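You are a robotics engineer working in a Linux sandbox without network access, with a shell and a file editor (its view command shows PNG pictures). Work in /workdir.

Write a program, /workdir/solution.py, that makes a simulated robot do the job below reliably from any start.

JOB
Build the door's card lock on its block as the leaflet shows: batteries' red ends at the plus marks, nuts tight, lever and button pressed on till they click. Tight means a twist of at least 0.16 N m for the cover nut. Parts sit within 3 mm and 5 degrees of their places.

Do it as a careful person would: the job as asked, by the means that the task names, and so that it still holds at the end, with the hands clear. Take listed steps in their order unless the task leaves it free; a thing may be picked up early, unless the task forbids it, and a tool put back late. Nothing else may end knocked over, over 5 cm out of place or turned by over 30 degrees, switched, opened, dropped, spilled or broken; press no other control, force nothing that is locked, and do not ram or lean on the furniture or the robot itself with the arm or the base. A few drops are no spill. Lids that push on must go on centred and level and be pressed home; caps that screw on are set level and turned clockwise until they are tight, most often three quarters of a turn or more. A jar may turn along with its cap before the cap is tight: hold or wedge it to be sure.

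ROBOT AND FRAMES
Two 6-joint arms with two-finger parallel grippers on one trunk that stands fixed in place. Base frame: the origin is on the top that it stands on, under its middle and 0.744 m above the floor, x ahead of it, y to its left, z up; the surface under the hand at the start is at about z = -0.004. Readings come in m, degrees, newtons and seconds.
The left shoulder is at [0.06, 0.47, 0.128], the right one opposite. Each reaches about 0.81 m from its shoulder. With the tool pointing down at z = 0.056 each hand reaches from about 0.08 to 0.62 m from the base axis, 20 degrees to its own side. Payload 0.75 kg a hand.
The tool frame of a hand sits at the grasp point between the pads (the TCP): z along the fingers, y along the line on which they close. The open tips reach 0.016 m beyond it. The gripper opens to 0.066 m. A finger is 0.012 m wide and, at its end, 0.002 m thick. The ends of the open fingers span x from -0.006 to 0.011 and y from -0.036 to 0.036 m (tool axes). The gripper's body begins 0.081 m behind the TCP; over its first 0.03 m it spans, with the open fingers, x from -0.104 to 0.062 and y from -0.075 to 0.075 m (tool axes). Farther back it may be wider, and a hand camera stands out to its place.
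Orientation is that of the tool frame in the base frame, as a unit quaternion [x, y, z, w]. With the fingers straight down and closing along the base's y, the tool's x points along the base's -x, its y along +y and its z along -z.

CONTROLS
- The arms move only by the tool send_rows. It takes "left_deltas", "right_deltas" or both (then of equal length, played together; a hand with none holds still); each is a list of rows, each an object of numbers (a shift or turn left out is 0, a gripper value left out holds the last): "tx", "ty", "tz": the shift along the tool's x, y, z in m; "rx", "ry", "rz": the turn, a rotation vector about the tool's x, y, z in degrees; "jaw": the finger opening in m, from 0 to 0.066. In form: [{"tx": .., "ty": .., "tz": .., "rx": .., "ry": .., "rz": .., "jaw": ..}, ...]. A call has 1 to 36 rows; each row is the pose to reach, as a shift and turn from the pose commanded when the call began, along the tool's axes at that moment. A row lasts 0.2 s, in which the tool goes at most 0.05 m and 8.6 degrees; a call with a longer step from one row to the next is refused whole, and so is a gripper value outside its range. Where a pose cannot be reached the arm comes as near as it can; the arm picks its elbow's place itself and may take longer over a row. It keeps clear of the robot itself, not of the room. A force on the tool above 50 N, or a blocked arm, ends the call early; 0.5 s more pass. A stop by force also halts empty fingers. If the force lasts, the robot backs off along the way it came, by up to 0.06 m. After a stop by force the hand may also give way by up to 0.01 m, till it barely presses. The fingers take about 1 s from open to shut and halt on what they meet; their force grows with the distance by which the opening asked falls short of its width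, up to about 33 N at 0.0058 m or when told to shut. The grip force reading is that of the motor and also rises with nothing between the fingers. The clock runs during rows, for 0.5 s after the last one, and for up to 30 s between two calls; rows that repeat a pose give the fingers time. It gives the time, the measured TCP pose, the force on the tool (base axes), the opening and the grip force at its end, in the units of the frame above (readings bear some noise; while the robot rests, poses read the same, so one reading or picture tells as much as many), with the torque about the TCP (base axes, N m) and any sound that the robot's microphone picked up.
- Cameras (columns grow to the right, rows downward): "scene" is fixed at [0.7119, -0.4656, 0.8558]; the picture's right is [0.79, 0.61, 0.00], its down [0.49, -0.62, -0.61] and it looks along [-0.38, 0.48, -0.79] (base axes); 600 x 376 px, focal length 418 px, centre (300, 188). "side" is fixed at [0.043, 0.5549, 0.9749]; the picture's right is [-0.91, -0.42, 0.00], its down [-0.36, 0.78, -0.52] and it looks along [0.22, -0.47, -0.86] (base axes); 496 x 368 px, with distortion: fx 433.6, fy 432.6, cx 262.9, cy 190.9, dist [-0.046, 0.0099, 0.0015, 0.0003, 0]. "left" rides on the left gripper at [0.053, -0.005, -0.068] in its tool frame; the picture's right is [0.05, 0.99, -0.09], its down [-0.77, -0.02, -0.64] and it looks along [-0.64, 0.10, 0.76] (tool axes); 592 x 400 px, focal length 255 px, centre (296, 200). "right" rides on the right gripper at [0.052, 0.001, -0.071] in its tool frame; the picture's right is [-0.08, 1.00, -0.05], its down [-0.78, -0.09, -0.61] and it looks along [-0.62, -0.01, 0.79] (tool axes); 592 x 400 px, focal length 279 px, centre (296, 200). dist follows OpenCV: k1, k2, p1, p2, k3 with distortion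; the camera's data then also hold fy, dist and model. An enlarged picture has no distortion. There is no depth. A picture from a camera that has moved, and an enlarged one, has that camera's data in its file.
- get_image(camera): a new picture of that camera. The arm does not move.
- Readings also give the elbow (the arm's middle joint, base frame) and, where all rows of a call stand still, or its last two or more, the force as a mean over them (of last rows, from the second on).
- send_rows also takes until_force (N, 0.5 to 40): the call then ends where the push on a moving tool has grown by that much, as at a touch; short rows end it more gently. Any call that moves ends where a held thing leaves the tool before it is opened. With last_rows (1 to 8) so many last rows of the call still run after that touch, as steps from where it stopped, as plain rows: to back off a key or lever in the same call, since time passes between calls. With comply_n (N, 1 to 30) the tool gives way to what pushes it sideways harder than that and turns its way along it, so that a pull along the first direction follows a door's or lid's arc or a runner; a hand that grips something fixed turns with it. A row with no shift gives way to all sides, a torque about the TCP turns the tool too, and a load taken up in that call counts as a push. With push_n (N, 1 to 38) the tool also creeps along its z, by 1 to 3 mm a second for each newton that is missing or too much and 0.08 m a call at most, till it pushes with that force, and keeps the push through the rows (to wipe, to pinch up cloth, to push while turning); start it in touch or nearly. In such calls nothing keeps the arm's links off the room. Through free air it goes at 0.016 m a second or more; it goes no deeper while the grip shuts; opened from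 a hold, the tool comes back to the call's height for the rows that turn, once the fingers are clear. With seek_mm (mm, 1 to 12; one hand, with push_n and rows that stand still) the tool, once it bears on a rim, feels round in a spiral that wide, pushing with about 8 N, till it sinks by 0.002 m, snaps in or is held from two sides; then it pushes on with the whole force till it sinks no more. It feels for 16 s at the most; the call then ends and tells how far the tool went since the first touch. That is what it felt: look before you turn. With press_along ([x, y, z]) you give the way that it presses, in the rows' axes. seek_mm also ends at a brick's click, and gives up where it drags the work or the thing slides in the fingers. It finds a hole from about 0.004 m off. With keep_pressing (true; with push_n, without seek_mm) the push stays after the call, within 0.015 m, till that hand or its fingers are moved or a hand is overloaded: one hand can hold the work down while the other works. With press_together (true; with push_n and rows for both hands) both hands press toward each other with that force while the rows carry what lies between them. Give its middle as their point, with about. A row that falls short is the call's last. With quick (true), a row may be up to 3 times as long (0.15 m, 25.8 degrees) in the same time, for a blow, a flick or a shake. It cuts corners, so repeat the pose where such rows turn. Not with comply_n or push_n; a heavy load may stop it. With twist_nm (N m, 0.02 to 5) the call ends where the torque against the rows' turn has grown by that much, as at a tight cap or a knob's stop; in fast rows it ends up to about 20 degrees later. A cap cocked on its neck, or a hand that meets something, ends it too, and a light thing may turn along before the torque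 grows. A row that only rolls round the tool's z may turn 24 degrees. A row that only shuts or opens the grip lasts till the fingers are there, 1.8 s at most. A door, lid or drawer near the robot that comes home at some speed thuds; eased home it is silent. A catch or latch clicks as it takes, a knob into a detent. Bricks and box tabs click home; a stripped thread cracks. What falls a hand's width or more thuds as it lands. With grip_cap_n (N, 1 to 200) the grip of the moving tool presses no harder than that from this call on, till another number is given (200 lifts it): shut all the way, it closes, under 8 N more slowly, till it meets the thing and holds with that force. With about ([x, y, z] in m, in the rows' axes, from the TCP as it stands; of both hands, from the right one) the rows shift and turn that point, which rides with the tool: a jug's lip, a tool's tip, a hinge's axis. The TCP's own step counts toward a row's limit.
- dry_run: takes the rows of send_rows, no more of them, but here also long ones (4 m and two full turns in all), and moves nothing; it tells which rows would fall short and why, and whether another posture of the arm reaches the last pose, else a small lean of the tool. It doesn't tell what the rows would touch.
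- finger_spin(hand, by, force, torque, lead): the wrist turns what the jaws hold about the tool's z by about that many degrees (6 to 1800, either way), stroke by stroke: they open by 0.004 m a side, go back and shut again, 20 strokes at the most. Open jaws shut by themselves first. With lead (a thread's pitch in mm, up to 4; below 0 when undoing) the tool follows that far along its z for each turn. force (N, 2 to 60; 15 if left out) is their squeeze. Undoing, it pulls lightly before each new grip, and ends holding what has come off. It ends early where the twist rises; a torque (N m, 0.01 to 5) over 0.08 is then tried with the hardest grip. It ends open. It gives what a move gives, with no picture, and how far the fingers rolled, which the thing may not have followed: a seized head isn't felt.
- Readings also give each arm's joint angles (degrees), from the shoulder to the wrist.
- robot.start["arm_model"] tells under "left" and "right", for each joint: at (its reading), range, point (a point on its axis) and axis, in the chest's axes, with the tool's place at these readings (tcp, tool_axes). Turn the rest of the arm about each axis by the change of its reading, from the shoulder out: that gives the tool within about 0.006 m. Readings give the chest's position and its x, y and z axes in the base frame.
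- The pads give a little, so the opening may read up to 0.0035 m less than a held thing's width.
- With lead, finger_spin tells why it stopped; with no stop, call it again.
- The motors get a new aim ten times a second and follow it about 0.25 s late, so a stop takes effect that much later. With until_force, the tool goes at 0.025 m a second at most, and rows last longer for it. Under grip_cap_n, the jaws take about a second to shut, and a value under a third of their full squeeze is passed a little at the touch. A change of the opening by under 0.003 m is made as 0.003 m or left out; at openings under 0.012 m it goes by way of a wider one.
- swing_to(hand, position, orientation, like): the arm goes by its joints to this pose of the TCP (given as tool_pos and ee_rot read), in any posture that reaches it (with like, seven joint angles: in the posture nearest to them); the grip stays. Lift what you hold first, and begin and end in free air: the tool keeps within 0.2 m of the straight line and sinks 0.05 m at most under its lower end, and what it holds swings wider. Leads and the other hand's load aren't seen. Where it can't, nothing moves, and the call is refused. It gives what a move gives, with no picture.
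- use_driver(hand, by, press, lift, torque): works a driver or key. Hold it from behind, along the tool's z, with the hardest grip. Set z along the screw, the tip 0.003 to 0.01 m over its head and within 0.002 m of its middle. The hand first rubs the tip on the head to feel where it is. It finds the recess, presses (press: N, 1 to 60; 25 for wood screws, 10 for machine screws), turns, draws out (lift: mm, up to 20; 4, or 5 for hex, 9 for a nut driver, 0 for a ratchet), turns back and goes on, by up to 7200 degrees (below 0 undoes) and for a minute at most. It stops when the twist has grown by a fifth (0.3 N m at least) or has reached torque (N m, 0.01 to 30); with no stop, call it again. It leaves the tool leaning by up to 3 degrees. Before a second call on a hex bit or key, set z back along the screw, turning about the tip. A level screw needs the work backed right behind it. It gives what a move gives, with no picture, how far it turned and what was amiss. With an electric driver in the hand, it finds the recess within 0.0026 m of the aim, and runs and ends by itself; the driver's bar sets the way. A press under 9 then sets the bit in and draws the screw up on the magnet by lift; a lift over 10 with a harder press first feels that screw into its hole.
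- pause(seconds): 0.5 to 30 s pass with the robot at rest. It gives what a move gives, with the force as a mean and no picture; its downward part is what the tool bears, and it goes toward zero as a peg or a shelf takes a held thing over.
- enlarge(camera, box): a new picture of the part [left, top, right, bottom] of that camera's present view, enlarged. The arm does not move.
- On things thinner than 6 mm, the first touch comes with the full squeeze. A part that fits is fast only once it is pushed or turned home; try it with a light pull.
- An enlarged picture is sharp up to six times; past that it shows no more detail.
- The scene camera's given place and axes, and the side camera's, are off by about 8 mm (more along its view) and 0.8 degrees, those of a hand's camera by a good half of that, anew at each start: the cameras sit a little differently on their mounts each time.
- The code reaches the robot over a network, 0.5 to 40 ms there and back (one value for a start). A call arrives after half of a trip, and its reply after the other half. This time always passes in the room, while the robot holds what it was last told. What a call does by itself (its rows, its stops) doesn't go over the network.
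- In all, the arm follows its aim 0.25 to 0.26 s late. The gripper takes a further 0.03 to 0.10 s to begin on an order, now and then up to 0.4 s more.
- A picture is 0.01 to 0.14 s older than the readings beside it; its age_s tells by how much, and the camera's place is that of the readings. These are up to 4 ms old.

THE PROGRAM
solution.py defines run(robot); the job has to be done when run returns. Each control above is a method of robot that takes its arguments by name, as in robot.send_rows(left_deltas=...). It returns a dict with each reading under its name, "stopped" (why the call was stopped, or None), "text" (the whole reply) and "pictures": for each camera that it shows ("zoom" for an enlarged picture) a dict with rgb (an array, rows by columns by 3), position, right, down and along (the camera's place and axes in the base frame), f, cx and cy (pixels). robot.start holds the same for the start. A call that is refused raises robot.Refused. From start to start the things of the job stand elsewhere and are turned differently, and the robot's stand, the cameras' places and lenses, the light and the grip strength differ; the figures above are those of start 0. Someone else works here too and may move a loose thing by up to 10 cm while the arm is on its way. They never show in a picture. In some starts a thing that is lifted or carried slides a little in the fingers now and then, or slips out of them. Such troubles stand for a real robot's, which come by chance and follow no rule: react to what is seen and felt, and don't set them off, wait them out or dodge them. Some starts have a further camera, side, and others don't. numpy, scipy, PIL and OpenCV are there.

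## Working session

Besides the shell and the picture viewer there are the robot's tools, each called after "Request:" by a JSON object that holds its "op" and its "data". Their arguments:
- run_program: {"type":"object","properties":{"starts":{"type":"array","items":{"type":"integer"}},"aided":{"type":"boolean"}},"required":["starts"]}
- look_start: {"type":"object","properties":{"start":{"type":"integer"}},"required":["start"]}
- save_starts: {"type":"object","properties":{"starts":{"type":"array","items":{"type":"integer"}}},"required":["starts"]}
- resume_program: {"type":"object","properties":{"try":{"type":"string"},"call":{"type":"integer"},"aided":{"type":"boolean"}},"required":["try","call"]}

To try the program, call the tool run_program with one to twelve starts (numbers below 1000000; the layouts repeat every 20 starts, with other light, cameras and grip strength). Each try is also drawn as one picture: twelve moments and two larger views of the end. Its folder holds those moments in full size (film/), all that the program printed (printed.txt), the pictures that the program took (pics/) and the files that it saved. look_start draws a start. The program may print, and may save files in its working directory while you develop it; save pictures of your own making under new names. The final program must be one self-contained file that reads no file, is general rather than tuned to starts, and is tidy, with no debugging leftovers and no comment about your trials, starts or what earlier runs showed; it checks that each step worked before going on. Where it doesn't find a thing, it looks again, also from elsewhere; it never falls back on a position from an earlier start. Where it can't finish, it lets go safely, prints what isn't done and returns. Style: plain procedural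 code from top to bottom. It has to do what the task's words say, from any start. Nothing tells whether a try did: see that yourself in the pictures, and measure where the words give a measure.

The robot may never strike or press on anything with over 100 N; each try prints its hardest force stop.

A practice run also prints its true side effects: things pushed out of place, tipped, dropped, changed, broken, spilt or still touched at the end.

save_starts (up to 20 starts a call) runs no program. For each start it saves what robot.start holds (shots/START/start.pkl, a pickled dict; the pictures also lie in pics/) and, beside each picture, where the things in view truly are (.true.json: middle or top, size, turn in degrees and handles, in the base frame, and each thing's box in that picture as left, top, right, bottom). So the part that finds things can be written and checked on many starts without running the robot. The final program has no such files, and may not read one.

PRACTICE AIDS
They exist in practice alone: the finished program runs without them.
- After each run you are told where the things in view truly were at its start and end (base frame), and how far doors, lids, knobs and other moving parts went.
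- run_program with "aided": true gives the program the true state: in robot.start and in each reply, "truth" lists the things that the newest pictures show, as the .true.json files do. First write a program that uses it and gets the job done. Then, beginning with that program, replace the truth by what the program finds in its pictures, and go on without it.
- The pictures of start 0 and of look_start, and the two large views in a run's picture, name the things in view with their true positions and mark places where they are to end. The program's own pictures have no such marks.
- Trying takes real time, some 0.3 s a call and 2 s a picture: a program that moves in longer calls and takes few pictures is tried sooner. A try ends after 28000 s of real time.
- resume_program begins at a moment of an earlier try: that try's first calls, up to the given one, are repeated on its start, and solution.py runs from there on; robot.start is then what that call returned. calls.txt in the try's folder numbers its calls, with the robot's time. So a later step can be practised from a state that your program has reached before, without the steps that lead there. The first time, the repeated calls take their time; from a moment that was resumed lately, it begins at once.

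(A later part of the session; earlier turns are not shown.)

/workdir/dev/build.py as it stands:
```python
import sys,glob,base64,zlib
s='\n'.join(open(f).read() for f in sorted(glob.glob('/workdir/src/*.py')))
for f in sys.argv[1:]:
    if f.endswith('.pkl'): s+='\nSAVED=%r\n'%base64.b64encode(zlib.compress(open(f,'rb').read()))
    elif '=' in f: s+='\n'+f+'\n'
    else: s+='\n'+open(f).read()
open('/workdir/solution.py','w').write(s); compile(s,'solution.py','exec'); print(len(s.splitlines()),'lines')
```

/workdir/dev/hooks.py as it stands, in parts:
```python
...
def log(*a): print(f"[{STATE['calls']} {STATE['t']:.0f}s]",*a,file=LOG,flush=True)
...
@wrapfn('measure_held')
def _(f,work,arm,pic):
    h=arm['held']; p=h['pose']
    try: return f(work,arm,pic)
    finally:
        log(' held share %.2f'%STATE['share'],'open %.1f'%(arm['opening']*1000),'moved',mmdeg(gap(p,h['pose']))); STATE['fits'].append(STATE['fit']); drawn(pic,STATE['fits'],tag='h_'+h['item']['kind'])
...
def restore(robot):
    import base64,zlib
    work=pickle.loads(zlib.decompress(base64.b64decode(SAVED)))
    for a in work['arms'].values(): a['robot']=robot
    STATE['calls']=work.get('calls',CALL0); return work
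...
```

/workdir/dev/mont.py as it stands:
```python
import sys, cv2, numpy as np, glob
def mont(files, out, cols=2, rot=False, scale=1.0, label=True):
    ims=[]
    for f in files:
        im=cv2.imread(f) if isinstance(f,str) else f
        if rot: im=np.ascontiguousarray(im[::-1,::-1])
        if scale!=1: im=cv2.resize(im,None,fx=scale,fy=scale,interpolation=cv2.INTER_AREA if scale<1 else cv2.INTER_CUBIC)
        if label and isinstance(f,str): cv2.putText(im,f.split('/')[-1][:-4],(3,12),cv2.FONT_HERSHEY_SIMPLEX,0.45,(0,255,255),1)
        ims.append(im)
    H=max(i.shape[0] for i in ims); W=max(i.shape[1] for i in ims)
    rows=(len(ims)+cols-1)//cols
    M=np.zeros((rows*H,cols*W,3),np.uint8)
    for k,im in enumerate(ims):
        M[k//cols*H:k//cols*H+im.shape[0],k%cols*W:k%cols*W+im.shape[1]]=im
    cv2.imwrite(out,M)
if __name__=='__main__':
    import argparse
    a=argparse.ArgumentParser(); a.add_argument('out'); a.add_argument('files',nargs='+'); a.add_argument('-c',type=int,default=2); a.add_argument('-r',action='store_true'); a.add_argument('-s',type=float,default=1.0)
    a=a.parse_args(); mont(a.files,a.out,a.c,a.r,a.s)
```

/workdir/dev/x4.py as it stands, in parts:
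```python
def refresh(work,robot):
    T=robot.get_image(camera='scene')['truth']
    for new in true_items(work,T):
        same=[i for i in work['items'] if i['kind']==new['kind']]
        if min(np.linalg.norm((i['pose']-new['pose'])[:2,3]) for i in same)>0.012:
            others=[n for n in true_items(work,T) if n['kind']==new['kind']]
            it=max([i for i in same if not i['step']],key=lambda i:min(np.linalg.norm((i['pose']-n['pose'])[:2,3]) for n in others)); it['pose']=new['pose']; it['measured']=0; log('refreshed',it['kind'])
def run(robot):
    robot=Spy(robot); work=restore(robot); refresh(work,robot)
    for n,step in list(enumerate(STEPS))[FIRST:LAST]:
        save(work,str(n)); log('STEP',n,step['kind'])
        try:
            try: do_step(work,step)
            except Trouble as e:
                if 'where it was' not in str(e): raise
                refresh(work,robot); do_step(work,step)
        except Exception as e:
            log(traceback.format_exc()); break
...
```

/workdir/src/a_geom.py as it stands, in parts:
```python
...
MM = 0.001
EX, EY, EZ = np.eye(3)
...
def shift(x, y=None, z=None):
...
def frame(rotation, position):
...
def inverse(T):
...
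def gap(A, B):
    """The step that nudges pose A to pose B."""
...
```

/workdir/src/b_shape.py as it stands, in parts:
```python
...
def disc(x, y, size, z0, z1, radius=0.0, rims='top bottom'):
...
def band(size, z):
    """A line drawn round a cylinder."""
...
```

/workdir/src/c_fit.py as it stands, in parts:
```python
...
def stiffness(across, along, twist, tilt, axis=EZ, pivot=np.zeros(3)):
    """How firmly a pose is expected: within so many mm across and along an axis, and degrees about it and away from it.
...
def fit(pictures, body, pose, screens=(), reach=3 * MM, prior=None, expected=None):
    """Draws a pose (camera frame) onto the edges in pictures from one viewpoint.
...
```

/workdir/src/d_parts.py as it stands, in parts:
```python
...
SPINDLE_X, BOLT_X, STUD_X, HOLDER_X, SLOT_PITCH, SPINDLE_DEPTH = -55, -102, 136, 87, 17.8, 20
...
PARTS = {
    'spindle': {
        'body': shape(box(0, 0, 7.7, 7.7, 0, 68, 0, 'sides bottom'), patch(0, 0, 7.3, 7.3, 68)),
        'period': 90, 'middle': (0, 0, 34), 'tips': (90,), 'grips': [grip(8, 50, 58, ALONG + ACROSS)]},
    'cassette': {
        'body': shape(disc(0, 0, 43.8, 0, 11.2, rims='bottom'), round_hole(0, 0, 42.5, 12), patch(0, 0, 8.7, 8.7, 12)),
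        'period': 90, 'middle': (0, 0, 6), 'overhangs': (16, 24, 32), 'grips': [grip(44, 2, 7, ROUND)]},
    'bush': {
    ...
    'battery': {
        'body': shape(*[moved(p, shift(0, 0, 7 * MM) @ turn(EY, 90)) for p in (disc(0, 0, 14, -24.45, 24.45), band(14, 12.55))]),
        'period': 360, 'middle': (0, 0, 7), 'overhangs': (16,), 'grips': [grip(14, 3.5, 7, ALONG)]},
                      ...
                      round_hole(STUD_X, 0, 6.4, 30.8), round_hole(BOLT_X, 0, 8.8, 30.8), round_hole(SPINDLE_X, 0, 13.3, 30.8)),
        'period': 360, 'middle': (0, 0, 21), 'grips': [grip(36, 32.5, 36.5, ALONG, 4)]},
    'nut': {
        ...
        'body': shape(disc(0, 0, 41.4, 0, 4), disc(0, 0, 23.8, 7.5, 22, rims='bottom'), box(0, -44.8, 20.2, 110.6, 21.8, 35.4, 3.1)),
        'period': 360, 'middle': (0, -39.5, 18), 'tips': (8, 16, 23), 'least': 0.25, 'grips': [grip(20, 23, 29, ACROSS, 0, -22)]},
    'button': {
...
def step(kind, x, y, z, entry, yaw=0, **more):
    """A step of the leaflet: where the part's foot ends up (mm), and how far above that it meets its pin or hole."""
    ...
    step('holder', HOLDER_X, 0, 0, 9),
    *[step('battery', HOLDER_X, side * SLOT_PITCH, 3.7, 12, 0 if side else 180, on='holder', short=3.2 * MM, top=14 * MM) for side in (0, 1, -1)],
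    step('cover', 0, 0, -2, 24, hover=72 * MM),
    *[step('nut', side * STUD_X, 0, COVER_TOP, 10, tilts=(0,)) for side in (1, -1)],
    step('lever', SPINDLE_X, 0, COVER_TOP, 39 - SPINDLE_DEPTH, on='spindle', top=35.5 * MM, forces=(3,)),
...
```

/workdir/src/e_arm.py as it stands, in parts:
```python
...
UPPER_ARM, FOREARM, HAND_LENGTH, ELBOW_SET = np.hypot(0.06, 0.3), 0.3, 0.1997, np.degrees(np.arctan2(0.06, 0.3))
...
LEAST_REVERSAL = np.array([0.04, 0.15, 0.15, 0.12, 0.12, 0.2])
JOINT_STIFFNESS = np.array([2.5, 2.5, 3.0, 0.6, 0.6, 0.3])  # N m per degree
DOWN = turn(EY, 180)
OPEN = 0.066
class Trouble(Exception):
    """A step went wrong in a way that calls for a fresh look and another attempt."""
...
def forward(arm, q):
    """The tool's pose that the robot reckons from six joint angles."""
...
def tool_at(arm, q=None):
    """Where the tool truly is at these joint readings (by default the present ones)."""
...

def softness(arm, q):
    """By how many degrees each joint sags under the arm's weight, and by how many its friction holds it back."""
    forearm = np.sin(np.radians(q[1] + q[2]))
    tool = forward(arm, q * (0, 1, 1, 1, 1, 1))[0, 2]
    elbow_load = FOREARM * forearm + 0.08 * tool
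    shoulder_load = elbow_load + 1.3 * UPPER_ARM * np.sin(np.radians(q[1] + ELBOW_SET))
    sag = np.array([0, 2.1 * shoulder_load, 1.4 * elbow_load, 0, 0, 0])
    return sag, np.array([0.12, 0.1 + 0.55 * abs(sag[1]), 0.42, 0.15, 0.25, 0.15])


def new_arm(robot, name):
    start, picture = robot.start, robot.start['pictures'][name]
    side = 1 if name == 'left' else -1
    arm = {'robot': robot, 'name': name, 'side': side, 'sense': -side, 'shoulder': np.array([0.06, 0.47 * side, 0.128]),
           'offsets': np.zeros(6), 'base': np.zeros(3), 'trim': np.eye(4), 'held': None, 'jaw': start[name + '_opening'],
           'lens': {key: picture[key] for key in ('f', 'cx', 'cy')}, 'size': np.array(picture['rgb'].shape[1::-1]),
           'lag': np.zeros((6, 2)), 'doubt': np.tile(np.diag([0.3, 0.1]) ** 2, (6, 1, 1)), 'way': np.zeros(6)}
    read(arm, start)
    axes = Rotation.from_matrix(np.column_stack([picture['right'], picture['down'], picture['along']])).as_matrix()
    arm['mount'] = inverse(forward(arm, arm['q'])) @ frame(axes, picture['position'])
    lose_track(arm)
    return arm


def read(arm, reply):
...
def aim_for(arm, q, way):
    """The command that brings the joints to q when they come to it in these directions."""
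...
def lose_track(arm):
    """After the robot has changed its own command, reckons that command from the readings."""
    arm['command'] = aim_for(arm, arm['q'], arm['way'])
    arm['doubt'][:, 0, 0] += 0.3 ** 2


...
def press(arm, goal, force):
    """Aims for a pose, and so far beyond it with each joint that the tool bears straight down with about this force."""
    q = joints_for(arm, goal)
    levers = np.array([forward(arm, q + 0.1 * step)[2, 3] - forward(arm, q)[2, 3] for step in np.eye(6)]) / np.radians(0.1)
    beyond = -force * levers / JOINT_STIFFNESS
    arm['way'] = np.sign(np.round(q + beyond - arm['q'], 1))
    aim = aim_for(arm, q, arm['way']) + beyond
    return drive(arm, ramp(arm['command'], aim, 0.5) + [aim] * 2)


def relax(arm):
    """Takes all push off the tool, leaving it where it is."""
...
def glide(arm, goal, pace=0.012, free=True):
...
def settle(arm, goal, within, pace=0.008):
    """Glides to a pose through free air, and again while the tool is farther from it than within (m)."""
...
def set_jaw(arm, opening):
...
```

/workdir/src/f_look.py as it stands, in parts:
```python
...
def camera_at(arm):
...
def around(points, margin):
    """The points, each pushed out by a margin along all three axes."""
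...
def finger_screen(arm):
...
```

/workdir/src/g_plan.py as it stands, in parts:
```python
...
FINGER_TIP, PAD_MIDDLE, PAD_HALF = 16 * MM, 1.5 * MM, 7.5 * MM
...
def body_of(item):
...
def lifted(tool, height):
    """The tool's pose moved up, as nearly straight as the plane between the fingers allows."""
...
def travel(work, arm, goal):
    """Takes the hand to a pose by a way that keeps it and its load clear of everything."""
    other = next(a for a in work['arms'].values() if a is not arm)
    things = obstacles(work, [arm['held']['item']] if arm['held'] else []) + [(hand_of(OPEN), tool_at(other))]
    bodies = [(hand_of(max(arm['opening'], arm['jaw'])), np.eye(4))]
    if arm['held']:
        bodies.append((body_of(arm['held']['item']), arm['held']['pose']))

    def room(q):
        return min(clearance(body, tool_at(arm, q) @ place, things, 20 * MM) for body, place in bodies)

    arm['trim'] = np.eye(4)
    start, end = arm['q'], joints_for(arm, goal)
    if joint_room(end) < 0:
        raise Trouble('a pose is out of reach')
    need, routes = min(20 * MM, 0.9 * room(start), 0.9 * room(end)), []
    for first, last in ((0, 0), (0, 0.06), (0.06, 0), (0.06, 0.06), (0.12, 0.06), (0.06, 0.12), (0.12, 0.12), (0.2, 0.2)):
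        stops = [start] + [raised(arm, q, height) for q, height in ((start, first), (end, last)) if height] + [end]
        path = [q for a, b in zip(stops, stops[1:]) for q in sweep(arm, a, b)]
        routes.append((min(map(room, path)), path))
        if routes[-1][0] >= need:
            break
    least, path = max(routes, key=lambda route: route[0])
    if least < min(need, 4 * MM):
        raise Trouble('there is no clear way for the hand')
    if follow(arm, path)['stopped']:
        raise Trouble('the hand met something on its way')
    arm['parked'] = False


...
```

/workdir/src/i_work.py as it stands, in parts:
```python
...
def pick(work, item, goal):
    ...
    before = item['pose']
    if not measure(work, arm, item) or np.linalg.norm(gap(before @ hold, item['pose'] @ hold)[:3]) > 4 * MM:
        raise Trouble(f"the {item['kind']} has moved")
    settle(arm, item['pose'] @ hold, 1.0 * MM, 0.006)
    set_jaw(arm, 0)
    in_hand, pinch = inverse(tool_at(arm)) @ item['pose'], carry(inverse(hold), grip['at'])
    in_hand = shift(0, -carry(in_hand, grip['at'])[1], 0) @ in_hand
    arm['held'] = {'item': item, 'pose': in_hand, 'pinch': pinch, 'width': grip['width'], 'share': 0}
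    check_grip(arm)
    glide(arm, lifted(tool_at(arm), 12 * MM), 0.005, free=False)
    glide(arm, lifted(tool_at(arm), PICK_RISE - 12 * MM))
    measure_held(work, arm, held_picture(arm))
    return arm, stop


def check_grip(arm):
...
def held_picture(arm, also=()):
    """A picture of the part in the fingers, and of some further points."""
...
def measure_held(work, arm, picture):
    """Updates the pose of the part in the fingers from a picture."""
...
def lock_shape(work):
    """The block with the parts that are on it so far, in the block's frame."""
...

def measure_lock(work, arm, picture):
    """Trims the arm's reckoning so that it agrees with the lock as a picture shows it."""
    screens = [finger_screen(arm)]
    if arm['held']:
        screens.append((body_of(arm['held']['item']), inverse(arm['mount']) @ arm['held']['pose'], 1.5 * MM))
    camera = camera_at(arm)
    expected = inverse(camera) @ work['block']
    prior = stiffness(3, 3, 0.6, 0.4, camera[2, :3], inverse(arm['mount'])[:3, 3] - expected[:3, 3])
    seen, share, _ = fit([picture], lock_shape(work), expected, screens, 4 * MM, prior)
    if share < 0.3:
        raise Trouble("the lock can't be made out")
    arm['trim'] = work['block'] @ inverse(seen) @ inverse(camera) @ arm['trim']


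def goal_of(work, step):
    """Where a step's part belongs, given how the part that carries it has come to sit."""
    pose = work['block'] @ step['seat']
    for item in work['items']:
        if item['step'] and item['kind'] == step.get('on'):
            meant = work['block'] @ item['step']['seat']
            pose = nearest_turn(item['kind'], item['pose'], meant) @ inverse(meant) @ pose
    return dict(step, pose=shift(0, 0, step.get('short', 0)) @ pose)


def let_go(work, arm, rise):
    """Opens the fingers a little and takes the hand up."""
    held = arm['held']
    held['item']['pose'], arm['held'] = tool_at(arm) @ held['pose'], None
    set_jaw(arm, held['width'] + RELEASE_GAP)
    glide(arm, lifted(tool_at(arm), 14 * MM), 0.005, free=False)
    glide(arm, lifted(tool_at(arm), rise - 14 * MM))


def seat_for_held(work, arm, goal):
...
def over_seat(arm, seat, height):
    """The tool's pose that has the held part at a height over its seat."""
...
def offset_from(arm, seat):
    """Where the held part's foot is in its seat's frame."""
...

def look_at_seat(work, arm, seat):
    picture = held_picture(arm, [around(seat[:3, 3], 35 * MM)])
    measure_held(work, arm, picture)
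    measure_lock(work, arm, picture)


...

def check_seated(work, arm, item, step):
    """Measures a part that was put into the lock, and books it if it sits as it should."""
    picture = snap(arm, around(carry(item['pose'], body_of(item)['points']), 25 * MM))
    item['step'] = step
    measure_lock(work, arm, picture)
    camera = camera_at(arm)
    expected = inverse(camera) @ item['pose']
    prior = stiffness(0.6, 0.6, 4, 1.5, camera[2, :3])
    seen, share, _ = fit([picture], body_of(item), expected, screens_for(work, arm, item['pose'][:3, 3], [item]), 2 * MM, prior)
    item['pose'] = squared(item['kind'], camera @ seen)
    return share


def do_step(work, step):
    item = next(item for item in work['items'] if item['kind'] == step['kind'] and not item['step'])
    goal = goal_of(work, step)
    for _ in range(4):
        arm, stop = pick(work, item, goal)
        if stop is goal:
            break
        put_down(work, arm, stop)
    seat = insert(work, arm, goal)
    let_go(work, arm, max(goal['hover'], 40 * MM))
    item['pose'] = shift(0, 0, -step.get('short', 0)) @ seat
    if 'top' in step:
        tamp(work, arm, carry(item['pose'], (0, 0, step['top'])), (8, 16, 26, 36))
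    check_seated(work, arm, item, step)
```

```bash
cd /workdir; awk '/STEP 7/,/STEP 8/' runs/020_start2/log.txt | tail -24 | cut -c1-200; awk '/STEP 9/,/STEP 10/' runs/020_start2/log.txt | grep -E "plan|PRESS|SEAT" | cut -c1-140;  awk '/STEP 10/,0' runs/020_start2/log.txt | grep -v "^ " | cut -c1-140; python3 dev/mont.py v/a.png $(ls runs/020_start2/o*.jpg | tail -6) -c 2 -s 0.8
cat > dev/m5.py <<'E'
exec(open('/workdir/dev/base.py').read())
D=[x for f in sys.argv[1:] for x in pickle.load(open(f,'rb'))]; X=[];Y=[]
for n,q,c,F,M,way in D:
    s=1 if n=='left' else -1; arm={'sense':-s,'shoulder':np.array([.06,.47*s,.128])}
    J=np.array([gap(forward(arm,q),forward(arm,q+.01*e)) for e in np.eye(6)])/np.radians(.01)
    X.append(q-c-softness(arm,q)[0]); Y.append(J@np.r_[F,M])
X=np.array(X);Y=np.array(Y)
for j in range(6):
    k=np.polyfit(X[:,j],Y[:,j],1); print(j,'K',k,'res',np.std(Y[:,j]-np.polyval(k,X[:,j])).round(3),'range',X[:,j].min().round(2),X[:,j].max().round(2),'inv',1/np.polyfit(Y[:,j],X[:,j],1)[0])
E
python3 dev/m5.py runs/020_start2/forces.pkl
```

```text
[233 436s]  held share 0.74 open 12.6 moved [ 0.02  0.02 -0.02  0.    0.05 -0.01]
[233 436s]  lock share 0.64 trim [-0.32  0.2  -0.08  0.07 -0.1   0.07]
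[234 438s]   glide err [ 0.59  0.31  1.09  0.12 -0.13  0.04] F [-7.2 -6.4  0.3] z 91.2
[235 440s]   glide err [ 0.5   0.34  0.42 -0.09 -0.19  0.1 ] F [1.1 1.  2.9] z 88.1
[236 442s]   feel  err [-0.54 -0.08 -0.    0.06 -0.05  0.06] F [-5.3 -6.2  4.2] z 78.6
[237 443s]   feel  err [-0.54 -0.09  4.5  -0.01  0.02  0.06] F [-2.9 -1.5 10.4] z 78.1
[238 445s]   PRESS 3 err [ 0.06  0.44  2.89  0.13 -0.26 -0.01] F [ 1.4  0.6 14.4]
[239 446s]   PRESS 10 err [-0.24  0.47  0.    0.06 -0.19 -0.01] F [-1.7 -1.3 22.3]
[240 447s]   relax moved [ 0.1 -0.   0.3 -0.  -0.  -0. ] F [-1.9 -2.2  1. ]
[242 450s]   feel  err [-0.13 -1.15 -1.55 -0.49  0.36 -0.2 ] F [ 1.8  0.8 -5.2] z 86.8
[243 452s]   glide err [-0.78 -0.16 -2.19 -0.07  0.2  -0.16] F [ 1.5  1.2 -5.2] z 110.6
[245 455s]   glide err [-0.17  0.61  0.94 -0.2   0.23  0.41] F [0.9 1.  3. ] z 96.5
[246 457s]   feel  err [-0.2  -0.05  3.09  0.21 -0.35 -0.03] F [ 2.   2.1 13.3] z 84.7
[247 459s]   PRESS 8 err [-0.5  -0.05  2.29  0.14 -0.28 -0.04] F [ 5.6  4.9 20.3]
[248 461s]   PRESS 16 err [-0.5  -0.62 -1.67 -0.2   0.08 -0.03] F [ 1.5  1.5 28.8]
[249 463s]   PRESS 26 err [-0.78 -0.71 -1.96 -0.34 -0.05  0.12] F [-1.6 -1.4 42.3]
[250 464s]    reply send_rows {} stopped in row 4 (right hand): the force on the tool passed its limit at 50 N (the readings are from after the stop); the commanded pose is now the measured one right 
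[250 464s]   PRESS 36 err [-0.78 -1.02 -1.26 -0.34 -0.05  0.12] F [-1.9 -2.2  2.7]
[251 465s]   relax moved [ 2.09  1.61  1.08  0.35 -0.5  -0.07] F [ 2.   1.3 -1.5]
[252 466s]   feel  err [ 3.41  2.42  5.08  0.49 -0.92 -0.02] F [ 2.1  1.2 -5.1] z 98.7
[253 468s]   glide err [ 2.14  2.99  5.74  0.9  -0.94 -0.12] F [ 0.8  1.6 -5.5] z 122.3
[254 468s]  lock share 0.48 trim [-0.01 -0.34 -0.01  0.23 -0.06  0.15]
[254 468s] SEATED battery share 0.37 moved [ 0.13 -0.72 -0.26  0.91  0.11 -1.82] at [ 87.7    0.06   3.45   1.6   -0.02 178.37]
[254 468s] STEP 8 battery
[291 526s] plan battery right w 14.0 tilt 32 direct q [ 63.  -5. 149. -61.  23. 104.] cpu 0.3
[312 563s]   PRESS 3 err [ 1.44 -0.8   3.03 -0.22 -0.41  0.  ] F [ 0.8  2.  14.6]
[313 564s]   PRESS 10 err [ 1.75 -0.7   2.54 -0.27 -0.63 -0.1 ] F [-6.9 -6.7 26.4]
[314 566s]   PRESS 20 err [ 1.95 -0.41  2.13 -0.19 -0.73 -0.11] F [-5.3 -5.5 48.4]
[315 567s]   PRESS 30 err [ 1.94 -0.4   2.74 -0.32 -0.76 -0.13] F [-1.5 -0.5  2.8]
[326 585s]   PRESS 8 err [ 0.88  0.33  3.76  0.04 -0.37  0.1 ] F [-3.3 -1.9 23.6]
[327 587s]   PRESS 16 err [-0.08  1.3  -1.06  0.05  0.03  0.27] F [-4.5 -3.4 38.6]
[328 588s]   PRESS 26 err [-0.18  1.31 -0.55 -0.08 -0.    0.26] F [-0.7 -0.2  3.9]
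[329 591s]   PRESS 36 err [-0.08  1.3  -0.56  0.05  0.02  0.14] F [-0.9 -0.1  4.2]
[333 595s] SEATED battery share 0.77 moved [ 0.52  0.55 -0.68  0.19  0.07  0.12] at [ 86.53 -17.25   3.02  -0.     0.31   0.31]
[333 595s] STEP 10 cover
[333 595s] plan cover right w 36.00000000000001 tilt -8 direct q [ 66.  30.  81.  -2.  75. -22.] cpu 0.1
[334 603s]   travel right err [ 3.63 -0.17  2.75  0.28 -1.81  0.69] q [ 66.  26.  78.  -4.  81. -22.] took 8
[335 603s]  measure cover True share 0.78 moved [-0.21 -2.77  0.58  0.11  0.18  0.55] tilt 0.2 rest 0.2
[336 605s]   glide err [ 0.06  1.66 -0.76 -0.23 -0.05  0.34] F [-1.  -2.   2.8] z 66.7
[337 605s]  measure cover True share 0.72 moved [ 0.17  0.11  0.15 -0.01  0.19 -0.04] tilt 0.4 rest 0.2
[338 607s]   glide err [ 1.45  0.69  1.78  0.34 -0.22  0.08] F [-0.1  0.9  3. ] z 53.6
[339 608s]   glide err [ 0.24 -0.23 -1.01  0.09  0.2  -0.03] F [ 0.3 -0.3  1.6] z 50.8
[341 612s]   feel  err [-0.52 -0.7  -6.05 -0.56  0.21 -0.09] F [  0.9   2.7 -11.3] z 56.5
[342 614s]   glide err [-0.83 -0.88 -5.52 -0.67  0.22 -0.11] F [  1.4   2.9 -10.5] z 87.0
[343 614s]  held share 0.62 open 35.7 moved [ 0.21 -0.17  0.03  0.02  0.11  0.07]
[345 624s]   travel right err [-3.88 -1.74  3.54  1.16  0.58  0.58] q [ 48.  30.  58.   9.  84. 137.] took 10
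[346 624s]  held share 0.66 open 35.7 moved [ 0.07  0.06  0.03 -0.04 -0.   -0.01]
[346 624s]  lock share 0.00 trim [0. 0. 0. 0. 0. 0.]
[346 624s] Traceback (most recent call last):
<run_path>.Trouble: the lock can't be made out

0 K [0.44 0.11] res 0.328 range -0.34 0.74 inv 4.866314093351625
1 K [2.72 0.71] res 3.313 range -5.91 1.64 inv 4.395727722456975
2 K [2.45 0.72] res 1.919 range -3.51 1.55 inv 4.14714544096347
3 K [ 0.05 -0.05] res 0.48 range -8.52 0.71 inv 1.5460943540647696
4 K [0.78 0.58] res 1.094 range -2.08 2.33 inv 3.554495788872234
5 K [ 0. -0.] res 0.032 range -0.4 9.17 inv 0.06696836883875806
```

View /workdir/v/a.png

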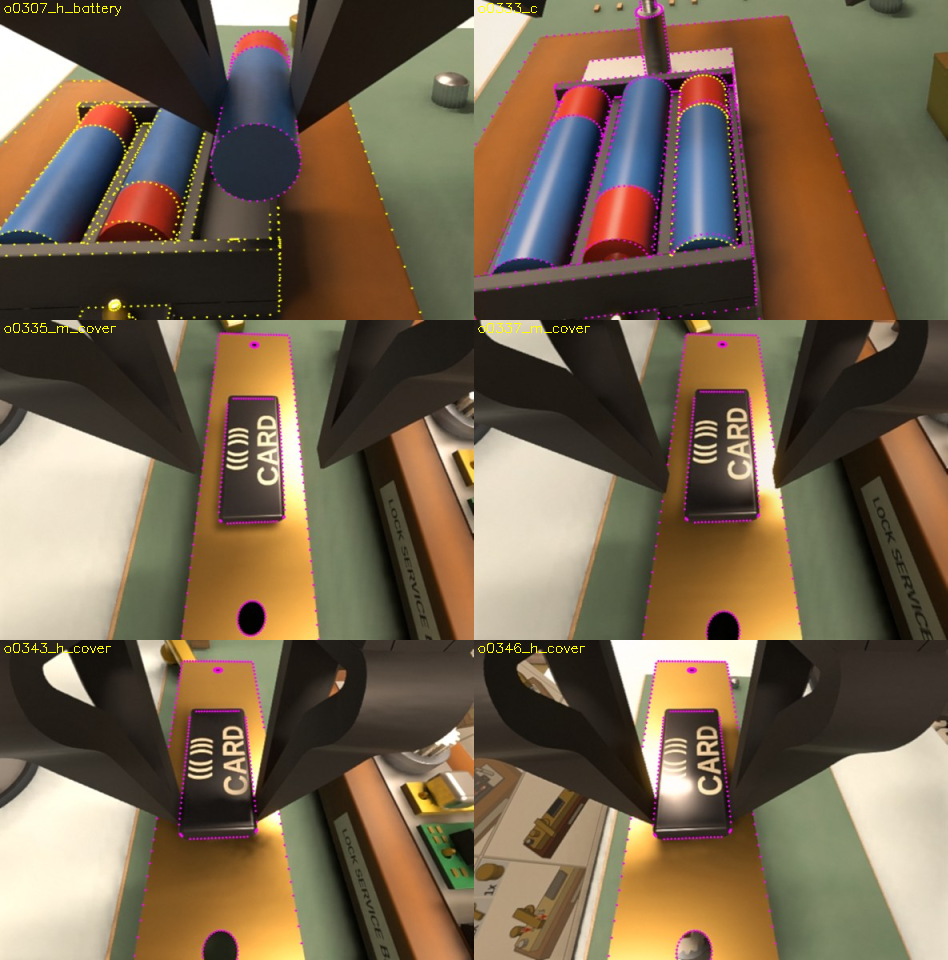

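```bash
cd /workdir; cat >> dev/m5.py <<'E'
big=[i for i in range(len(D)) if np.linalg.norm(D[i][3])>13 and D[i][3][2]>8]
for i in big: print(i,D[i][3],'dq',X[i],'tau',Y[i])
E
python3 dev/m5.py runs/020_start2/forces.pkl | tail -n +7; grep -n "reply" runs/020_start2/log.txt | cut -c1-420 | head -2
```

```text
12 [ 1.4  0.6 14.4] dq [-0.11 -1.56 -0.67 -0.17  0.17  0.11] tau [-0.25 -6.71 -4.32  0.03 -0.07 -0.  ]
13 [-1.7 -1.3 22.3] dq [-0.08 -2.7  -1.1  -0.12 -0.21  0.24] tau [  0.12 -10.67  -5.91   0.09   0.27  -0.  ]
18 [ 2.   2.1 13.3] dq [-0.07 -1.01 -0.38 -0.09  0.35 -0.2 ] tau [ 0.14 -6.2  -4.37 -0.04 -0.29 -0.08]
19 [ 5.6  4.9 20.3] dq [-0.08 -2.48 -1.11 -0.13 -0.68  0.25] tau [-0.2  -9.86 -7.78 -0.   -1.32  0.02]
20 [ 1.5  1.5 28.8] dq [-0.1  -3.54 -1.88 -0.08 -0.66  0.2 ] tau [  0.05 -14.19  -9.16   0.01  -0.68  -0.03]
21 [-1.6 -1.4 42.3] dq [-0.03 -5.5  -2.72 -0.12 -0.74  0.2 ] tau [  0.05 -20.46 -11.83   0.09   0.17  -0.  ]
38 [ 1.9  2.  19.8] dq [-0.11 -2.81 -2.04 -0.02 -1.21  0.15] tau [  0.13 -10.2   -6.86   0.09  -0.92  -0.04]
47 [-0.1  1.1 18. ] dq [ 0.09 -2.44 -1.71 -0.18 -0.66  0.04] tau [ 0.45 -8.77 -5.31  0.28 -0.04 -0.02]
48 [-1.4  0.1 29.6] dq [ 0.08 -3.98 -2.48  0.48 -1.28 -0.01] tau [  0.5  -14.95  -8.78   0.55  -0.27  -0.01]
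49 [-5.5 -2.4 43.9] dq [ 0.2  -5.91 -3.5   0.3  -0.59  0.25] tau [  0.93 -21.58 -11.44   0.75   0.86   0.03]
68 [ 0.8  2.  14.6] dq [ 0.07 -2.09 -2.32 -0.59  0.4   1.  ] tau [ 0.21 -6.57 -3.35 -0.84  1.09  0.06]
69 [-6.9 -6.7 26.4] dq [ 0.11 -3.33 -2.81 -1.44  1.19  0.29] tau [  0.09 -11.54  -3.31  -1.48   4.     0.03]
70 [-5.3 -5.5 48.4] dq [ 0.11 -5.17 -3.51 -2.46  2.33  1.31] tau [ -0.11 -21.79  -8.49  -3.21   5.4    0.14]
79 [ 1.9  5.4 13. ] dq [ 0.39 -2.66 -1.74  0.08 -0.42  0.89] tau [ 1.04 -5.94 -3.97 -0.58  0.16 -0.01]
80 [-3.3 -1.9 23.6] dq [ 0.28 -4.04 -2.4  -0.98  0.47  1.  ] tau [  0.42 -10.4   -4.18  -1.41   2.61   0.02]
81 [-4.5 -3.4 38.6] dq [ 0.35 -5.11 -2.8  -1.53  0.99  0.96] tau [  0.27 -17.24  -7.08  -2.09   4.     0.02]
35:[250 464s]    reply send_rows {} stopped in row 4 (right hand): the force on the tool passed its limit at 50 N (the readings are from after the stop); the commanded pose is now the measured one right joints allow a turn about the tool's z of: [220.0, -130.0] | stops so far: 1, the hardest at 50 N | stopped in row 4 (right hand): the force on the tool passed its limit at 50 N (the readings are from after the stop);
75:[287 522s]    reply send_rows {} stopped in row 4 (right hand): the force on the tool passed its limit at 50 N (the readings are from after the stop); the commanded pose is now the measured one right joints allow a turn about the tool's z of: [40.0, -300.0] | stops so far: 2, the hardest at 50 N | stopped in row 4 (right hand): the force on the tool passed its limit at 50 N (the readings are from after the stop); 
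```

```bash
cd /workdir
python3 - <<'E'
p='src/e_arm.py'; s=open(p).read()
s=s.replace("[2.5, 2.5, 3.0, 0.6, 0.6, 0.3]","[3.4, 3.5, 3.5, 1.4, 2.0, 1.0]")
old=s[s.index("def softness("):s.index("def new_arm(")]
new='''def give(arm, q, force):
    """By how many degrees each joint gives way to a downward force on the tool."""
    heights = np.array([forward(arm, q + 0.1 * step)[2, 3] for step in np.eye(6)])
    return -force * (heights - forward(arm, q)[2, 3]) / np.radians(0.1) / JOINT_STIFFNESS


def softness(arm, q):
    """By how many degrees each joint sags under the arm and its load, and by how many its friction holds it back."""
    forearm = np.sin(np.radians(q[1] + q[2]))
    tool = forward(arm, q * (0, 1, 1, 1, 1, 1))[0, 2]
    elbow_load = FOREARM * forearm + 0.08 * tool
    shoulder_load = elbow_load + 1.3 * UPPER_ARM * np.sin(np.radians(q[1] + ELBOW_SET))
    sag = np.array([0, 2.1 * shoulder_load, 1.4 * elbow_load, 0, 0, 0]) + (give(arm, q, arm['load']) if arm['load'] else 0)
    return sag, np.array([0.12, 0.1 + 0.55 * abs(sag[1]), 0.42, 0.15, 0.25, 0.15])


'''
s=s.replace(old,new).replace("'held': None,","'held': None, 'load': 0,")
s=s.replace('''    levers = np.array([forward(arm, q + 0.1 * step)[2, 3] - forward(arm, q)[2, 3] for step in np.eye(6)]) / np.radians(0.1)
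    beyond = -force * levers / JOINT_STIFFNESS
''','''    beyond = give(arm, q, force)
''')
s=s.replace('''    arm['doubt'][:, 0, 0] += 0.3 ** 2
''','''    arm['lost'] = True


def regain_track(arm):
    """In free air, gives the robot its command afresh, so that rows count from a known pose again."""
    arm['command'] = aim_for(arm, arm['q'], arm['way'])
    pose = forward(arm, arm['command'])
    try:
        read(arm, arm['robot'].swing_to(hand=arm['name'], position=pose[:3, 3].tolist(), like=np.insert(arm['q'], 2, 0).tolist(),
                                        orientation=Rotation.from_matrix(pose[:3, :3]).as_quat().tolist()))
        arm['lost'] = False
    except arm['robot'].Refused:
        arm['doubt'][:, 0, 0] += 0.3 ** 2
''')
open(p,'w').write(s)
p='src/g_plan.py'; s=open(p).read()
s=s.replace("    arm['trim'] = np.eye(4)\n    start,","    if arm['lost'] and room(arm['q']) > 10 * MM:\n        regain_track(arm)\n    arm['trim'] = np.eye(4)\n    start,")
open(p,'w').write(s)
p='src/d_parts.py'; s=open(p).read()
s=s.replace("side * SLOT_PITCH, 3.7, 12,","side * SLOT_PITCH, 3, 9,").replace("short=3.2 * MM","short=4 * MM")
s=s.replace("'period': 360, 'middle': (0, 0, 21),","'period': 360, 'middle': (0, 0, 21), 'weight': 4.5,").replace("'tips': (8, 16, 23),","'tips': (8, 16, 23), 'weight': 1.5,").replace("'overhangs': (16, 24, 32),","'overhangs': (16, 24, 32), 'weight': 0.8,")
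s=s.replace("(disc(0, 0, 14, -24.45, 24.45), band(14, 12.55))","(disc(0, 0, 14, -25, 23.9), band(14, 12))")
s=s.replace("hover=72 * MM)","hover=72 * MM, aside=True)")
open(p,'w').write(s)

p='src/i_work.py'; s=open(p).read()
s=s.replace("    check_grip(arm)\n    glide(arm, lifted(tool_at(arm), 12","    check_grip(arm)\n    arm['load'] = PARTS[item['kind']].get('weight', 0)\n    glide(arm, lifted(tool_at(arm), 12")
s=s.replace("held['item']['pose'], arm['held'] = tool_at(arm) @ held['pose'], None\n","held['item']['pose'], arm['held'], arm['load'] = tool_at(arm) @ held['pose'], None, 0\n    relax(arm)\n")
old=s[s.index("def measure_lock("):s.index("def goal_of")]
new='''def measure_lock(work, arm, picture, spread):
    """Trims the arm's reckoning, by about spread (mm) at most, so that it agrees with a picture of the lock.

    Says whether the lock was made out."""
    screens = [finger_screen(arm)]
    if arm['held']:
        screens.append((body_of(arm['held']['item']), inverse(arm['mount']) @ arm['held']['pose'], 1.5 * MM))
    camera = camera_at(arm)
    expected = inverse(camera) @ work['block']
    prior = stiffness(spread, spread, 0.2 * spread, 0.15 * spread, camera[2, :3], inverse(arm['mount'])[:3, 3] - expected[:3, 3])
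    seen, share, _ = fit([picture], lock_shape(work), expected, screens, (1 + spread) * MM, prior)
    if share > 0.35:
        arm['trim'] = work['block'] @ inverse(seen) @ inverse(camera) @ arm['trim']
    return share > 0.35


'''
s=s.replace(old,new)
old=s[s.index("def look_at_seat("):s.index("def check_seated")]
new='''def look_at_seat(work, arm, seat, spread):
    picture = held_picture(arm, [around(seat[:3, 3], 35 * MM)])
    measure_held(work, arm, picture)
    return measure_lock(work, arm, picture, spread)


def come_over(work, arm, goal, seat):
    """Takes the held part over its seat, with the arm's reckoning trimmed there or, if the part hides the lock, beside it."""
    for aside in (0, 50, 80)[goal.get('first_view', 0):]:
        travel(work, arm, shift(goal['hover'] * EZ - aside * MM * work['block'][:3, 1]) @ seat @ inverse(arm['held']['pose']))
        if look_at_seat(work, arm, seat, 3):
            if aside:
                glide(arm, over_seat(arm, seat, goal['hover']))
            return
    raise Trouble("the lock can't be made out")


def insert(work, arm, goal):
    """Brings the held part over its place, lines it up by eye and lowers it till it sits."""
    seat, entry = seat_for_held(work, arm, goal), goal['entry']
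    come_over(work, arm, goal, seat)
    for _ in range(4):
        glide(arm, over_seat(arm, seat, entry + 8 * MM))
        look_at_seat(work, arm, seat, 0.6)
        for height in (4.5, 2):
            glide(arm, over_seat(arm, seat, entry + height * MM), 0.004)
        glide(arm, over_seat(arm, seat, entry - 7 * MM), 0.003, free=False)
        if offset_from(arm, seat)[2] < entry - goal.get('bite', 3.5 * MM):
            if goal['kind'] == 'nut':
                return seat
            glide(arm, over_seat(arm, seat, 0), 0.006, free=False)
            bear_down(arm, over_seat(arm, seat, 0), goal.get('forces', (3, 12, 22, 32)), 1.2 * MM)
            return seat
    raise Trouble(f"the {goal['kind']} won't go into its place")


def bear_down(arm, goal, forces, within):
    """Presses harder and harder, till the tool is within so much of a pose's height or something clicks.  Says whether it did click."""
    for force in forces:
        reply = press(arm, goal, force + arm['load'])
        if 'click' in reply['text']:
            return True
        if reply['stopped'] or np.linalg.norm(arm['force']) > 38 or gap(goal, tool_at(arm))[2] < within:
            break
    return False


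def tamp(work, arm, point, within):
    """Presses a point down with the nearly shut fingertips.  Says whether it clicked."""
    facing = frame(tool_at(arm)[:3, :3], point)
    corner = 8 * MM if facing[2, 0] < -0.05 else -3 * MM if facing[2, 0] > 0.05 else 2 * MM
    goal = facing @ shift(-corner, 0, -FINGER_TIP)
    set_jaw(arm, 3 * MM)
    settle(arm, shift(0, 0, 16 * MM) @ goal, 1.0 * MM)
    glide(arm, shift(0, 0, 2 * MM) @ goal, 0.004, free=False)
    clicked = bear_down(arm, goal, (10, 20, 28, 35), within)
    relax(arm)
    glide(arm, shift(0, 0, 12 * MM) @ goal, 0.005, free=False)
    arm['jaw'] = OPEN
    glide(arm, shift(0, 0, 35 * MM) @ goal)
    return clicked


def tighten(work, arm, seat):
    for k in range(3):
        reply = read(arm, arm['robot'].finger_spin(hand=arm['name'], by=1080, force=15, torque=0.22, lead=1.0))
        log(reply['text'][-700:], offset_from(arm, seat) * 1000)
        lose_track(arm)
        if reply['stopped'] or 'tight' in reply['text']:
            break


'''
s=s.replace(old,new)
s=s.replace("    measure_lock(work, arm, picture)\n    camera","    measure_lock(work, arm, picture, 1.5)\n    camera")
s=s.replace("    let_go(work, arm, max(goal['hover']","    if step['kind'] == 'nut':\n        tighten(work, arm, seat)\n    let_go(work, arm, max(goal['hover']")
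open(p,'w').write(s)
p='src/d_parts.py'; s=open(p).read()
s=s.replace("aside=True","first_view=2").replace("tilts=(0,))","tilts=(0,), bite=0)").replace("top=14 * MM)","top=14 * MM, bite=2.5 * MM)")
open(p,'w').write(s)
p='dev/hooks.py'; s=open(p).read()
s=s.replace("def _(f,work,arm,pic):\n    p=tool_at(arm)\n    try: return f(work,arm,pic)","def _(f,work,arm,pic,*a):\n    p=tool_at(arm)\n    try: return f(work,arm,pic,*a)")
s=s.replace("a['robot']=robot","a['robot']=robot; a.setdefault('load',0); a.setdefault('lost',True)")
open(p,'w').write(s)
E
ls runs/020_start2/*.pkl; python3 dev/build.py dev/hooks.py dev/aid.py dev/x4.py runs/020_start2/state_333_10.pkl FIRST=10 LAST=12; grep -n "^33[234]\|^11[678]" runs/020_start2/calls.txt
```

```text
runs/020_start2/forces.pkl
runs/020_start2/state_217_7.pkl
runs/020_start2/state_254_8.pkl
runs/020_start2/state_291_9.pkl
runs/020_start2/state_333_10.pkl
runs/020_start2/state_346_end.pkl
1545 lines
116:116 241.1 s send_rows
117:117 243.2 s send_rows
118:118 243.2 s enlarge
332:332 595.0 s send_rows
333:333 595.0 s enlarge
334:334 602.7 s send_rows
```

```bash
cd /workdir && ls && ls src dev runs && wc -l src/*.py
```

```text
dev
pics
runs
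shots
solution.py
src
start0
v
dev:
X0.pkl
aid.py
base.py
build.py
cal.pkl
f1.py
f2.py
f3.py
f4.py
fing.pkl
head0.py
hooks.py
ident.py
ident2.py
ident3.py
k1.py
k2.py
k3.py
kin.pkl
lib0.py
m1.py
m2.py
m3.py
m4.py
m5.py
mont.py
p1.py
p2.py
partP.pkl
t.py
t1.py
tr.py
x1.py
x2.py
x3.py
x4.py

runs:
002_start0
003_start0
004_start0
005_start0
006_start0
007_start0
008_start0
008_start1
008_start2
009_start0
009_start1
009_start2
010_start0
011_start13
011_start2
011_start6
011_start8
013_start0
013_start13
013_start19
013_start2
013_start6
013_start8
014_start2
014_start5
015_start2
016_start2
016_start5
017_start2
018_start2
019_start2
020_start2

src:
a_geom.py
b_shape.py
c_fit.py
d_parts.py
e_arm.py
f_look.py
g_plan.py
h_find.py
i_work.py
j_start.py
   72 src/a_geom.py
  183 src/b_shape.py
  180 src/c_fit.py
  128 src/d_parts.py
  233 src/e_arm.py
   63 src/f_look.py
  200 src/g_plan.py
   71 src/h_find.py
  235 src/i_work.py
   42 src/j_start.py
 1407 total
```

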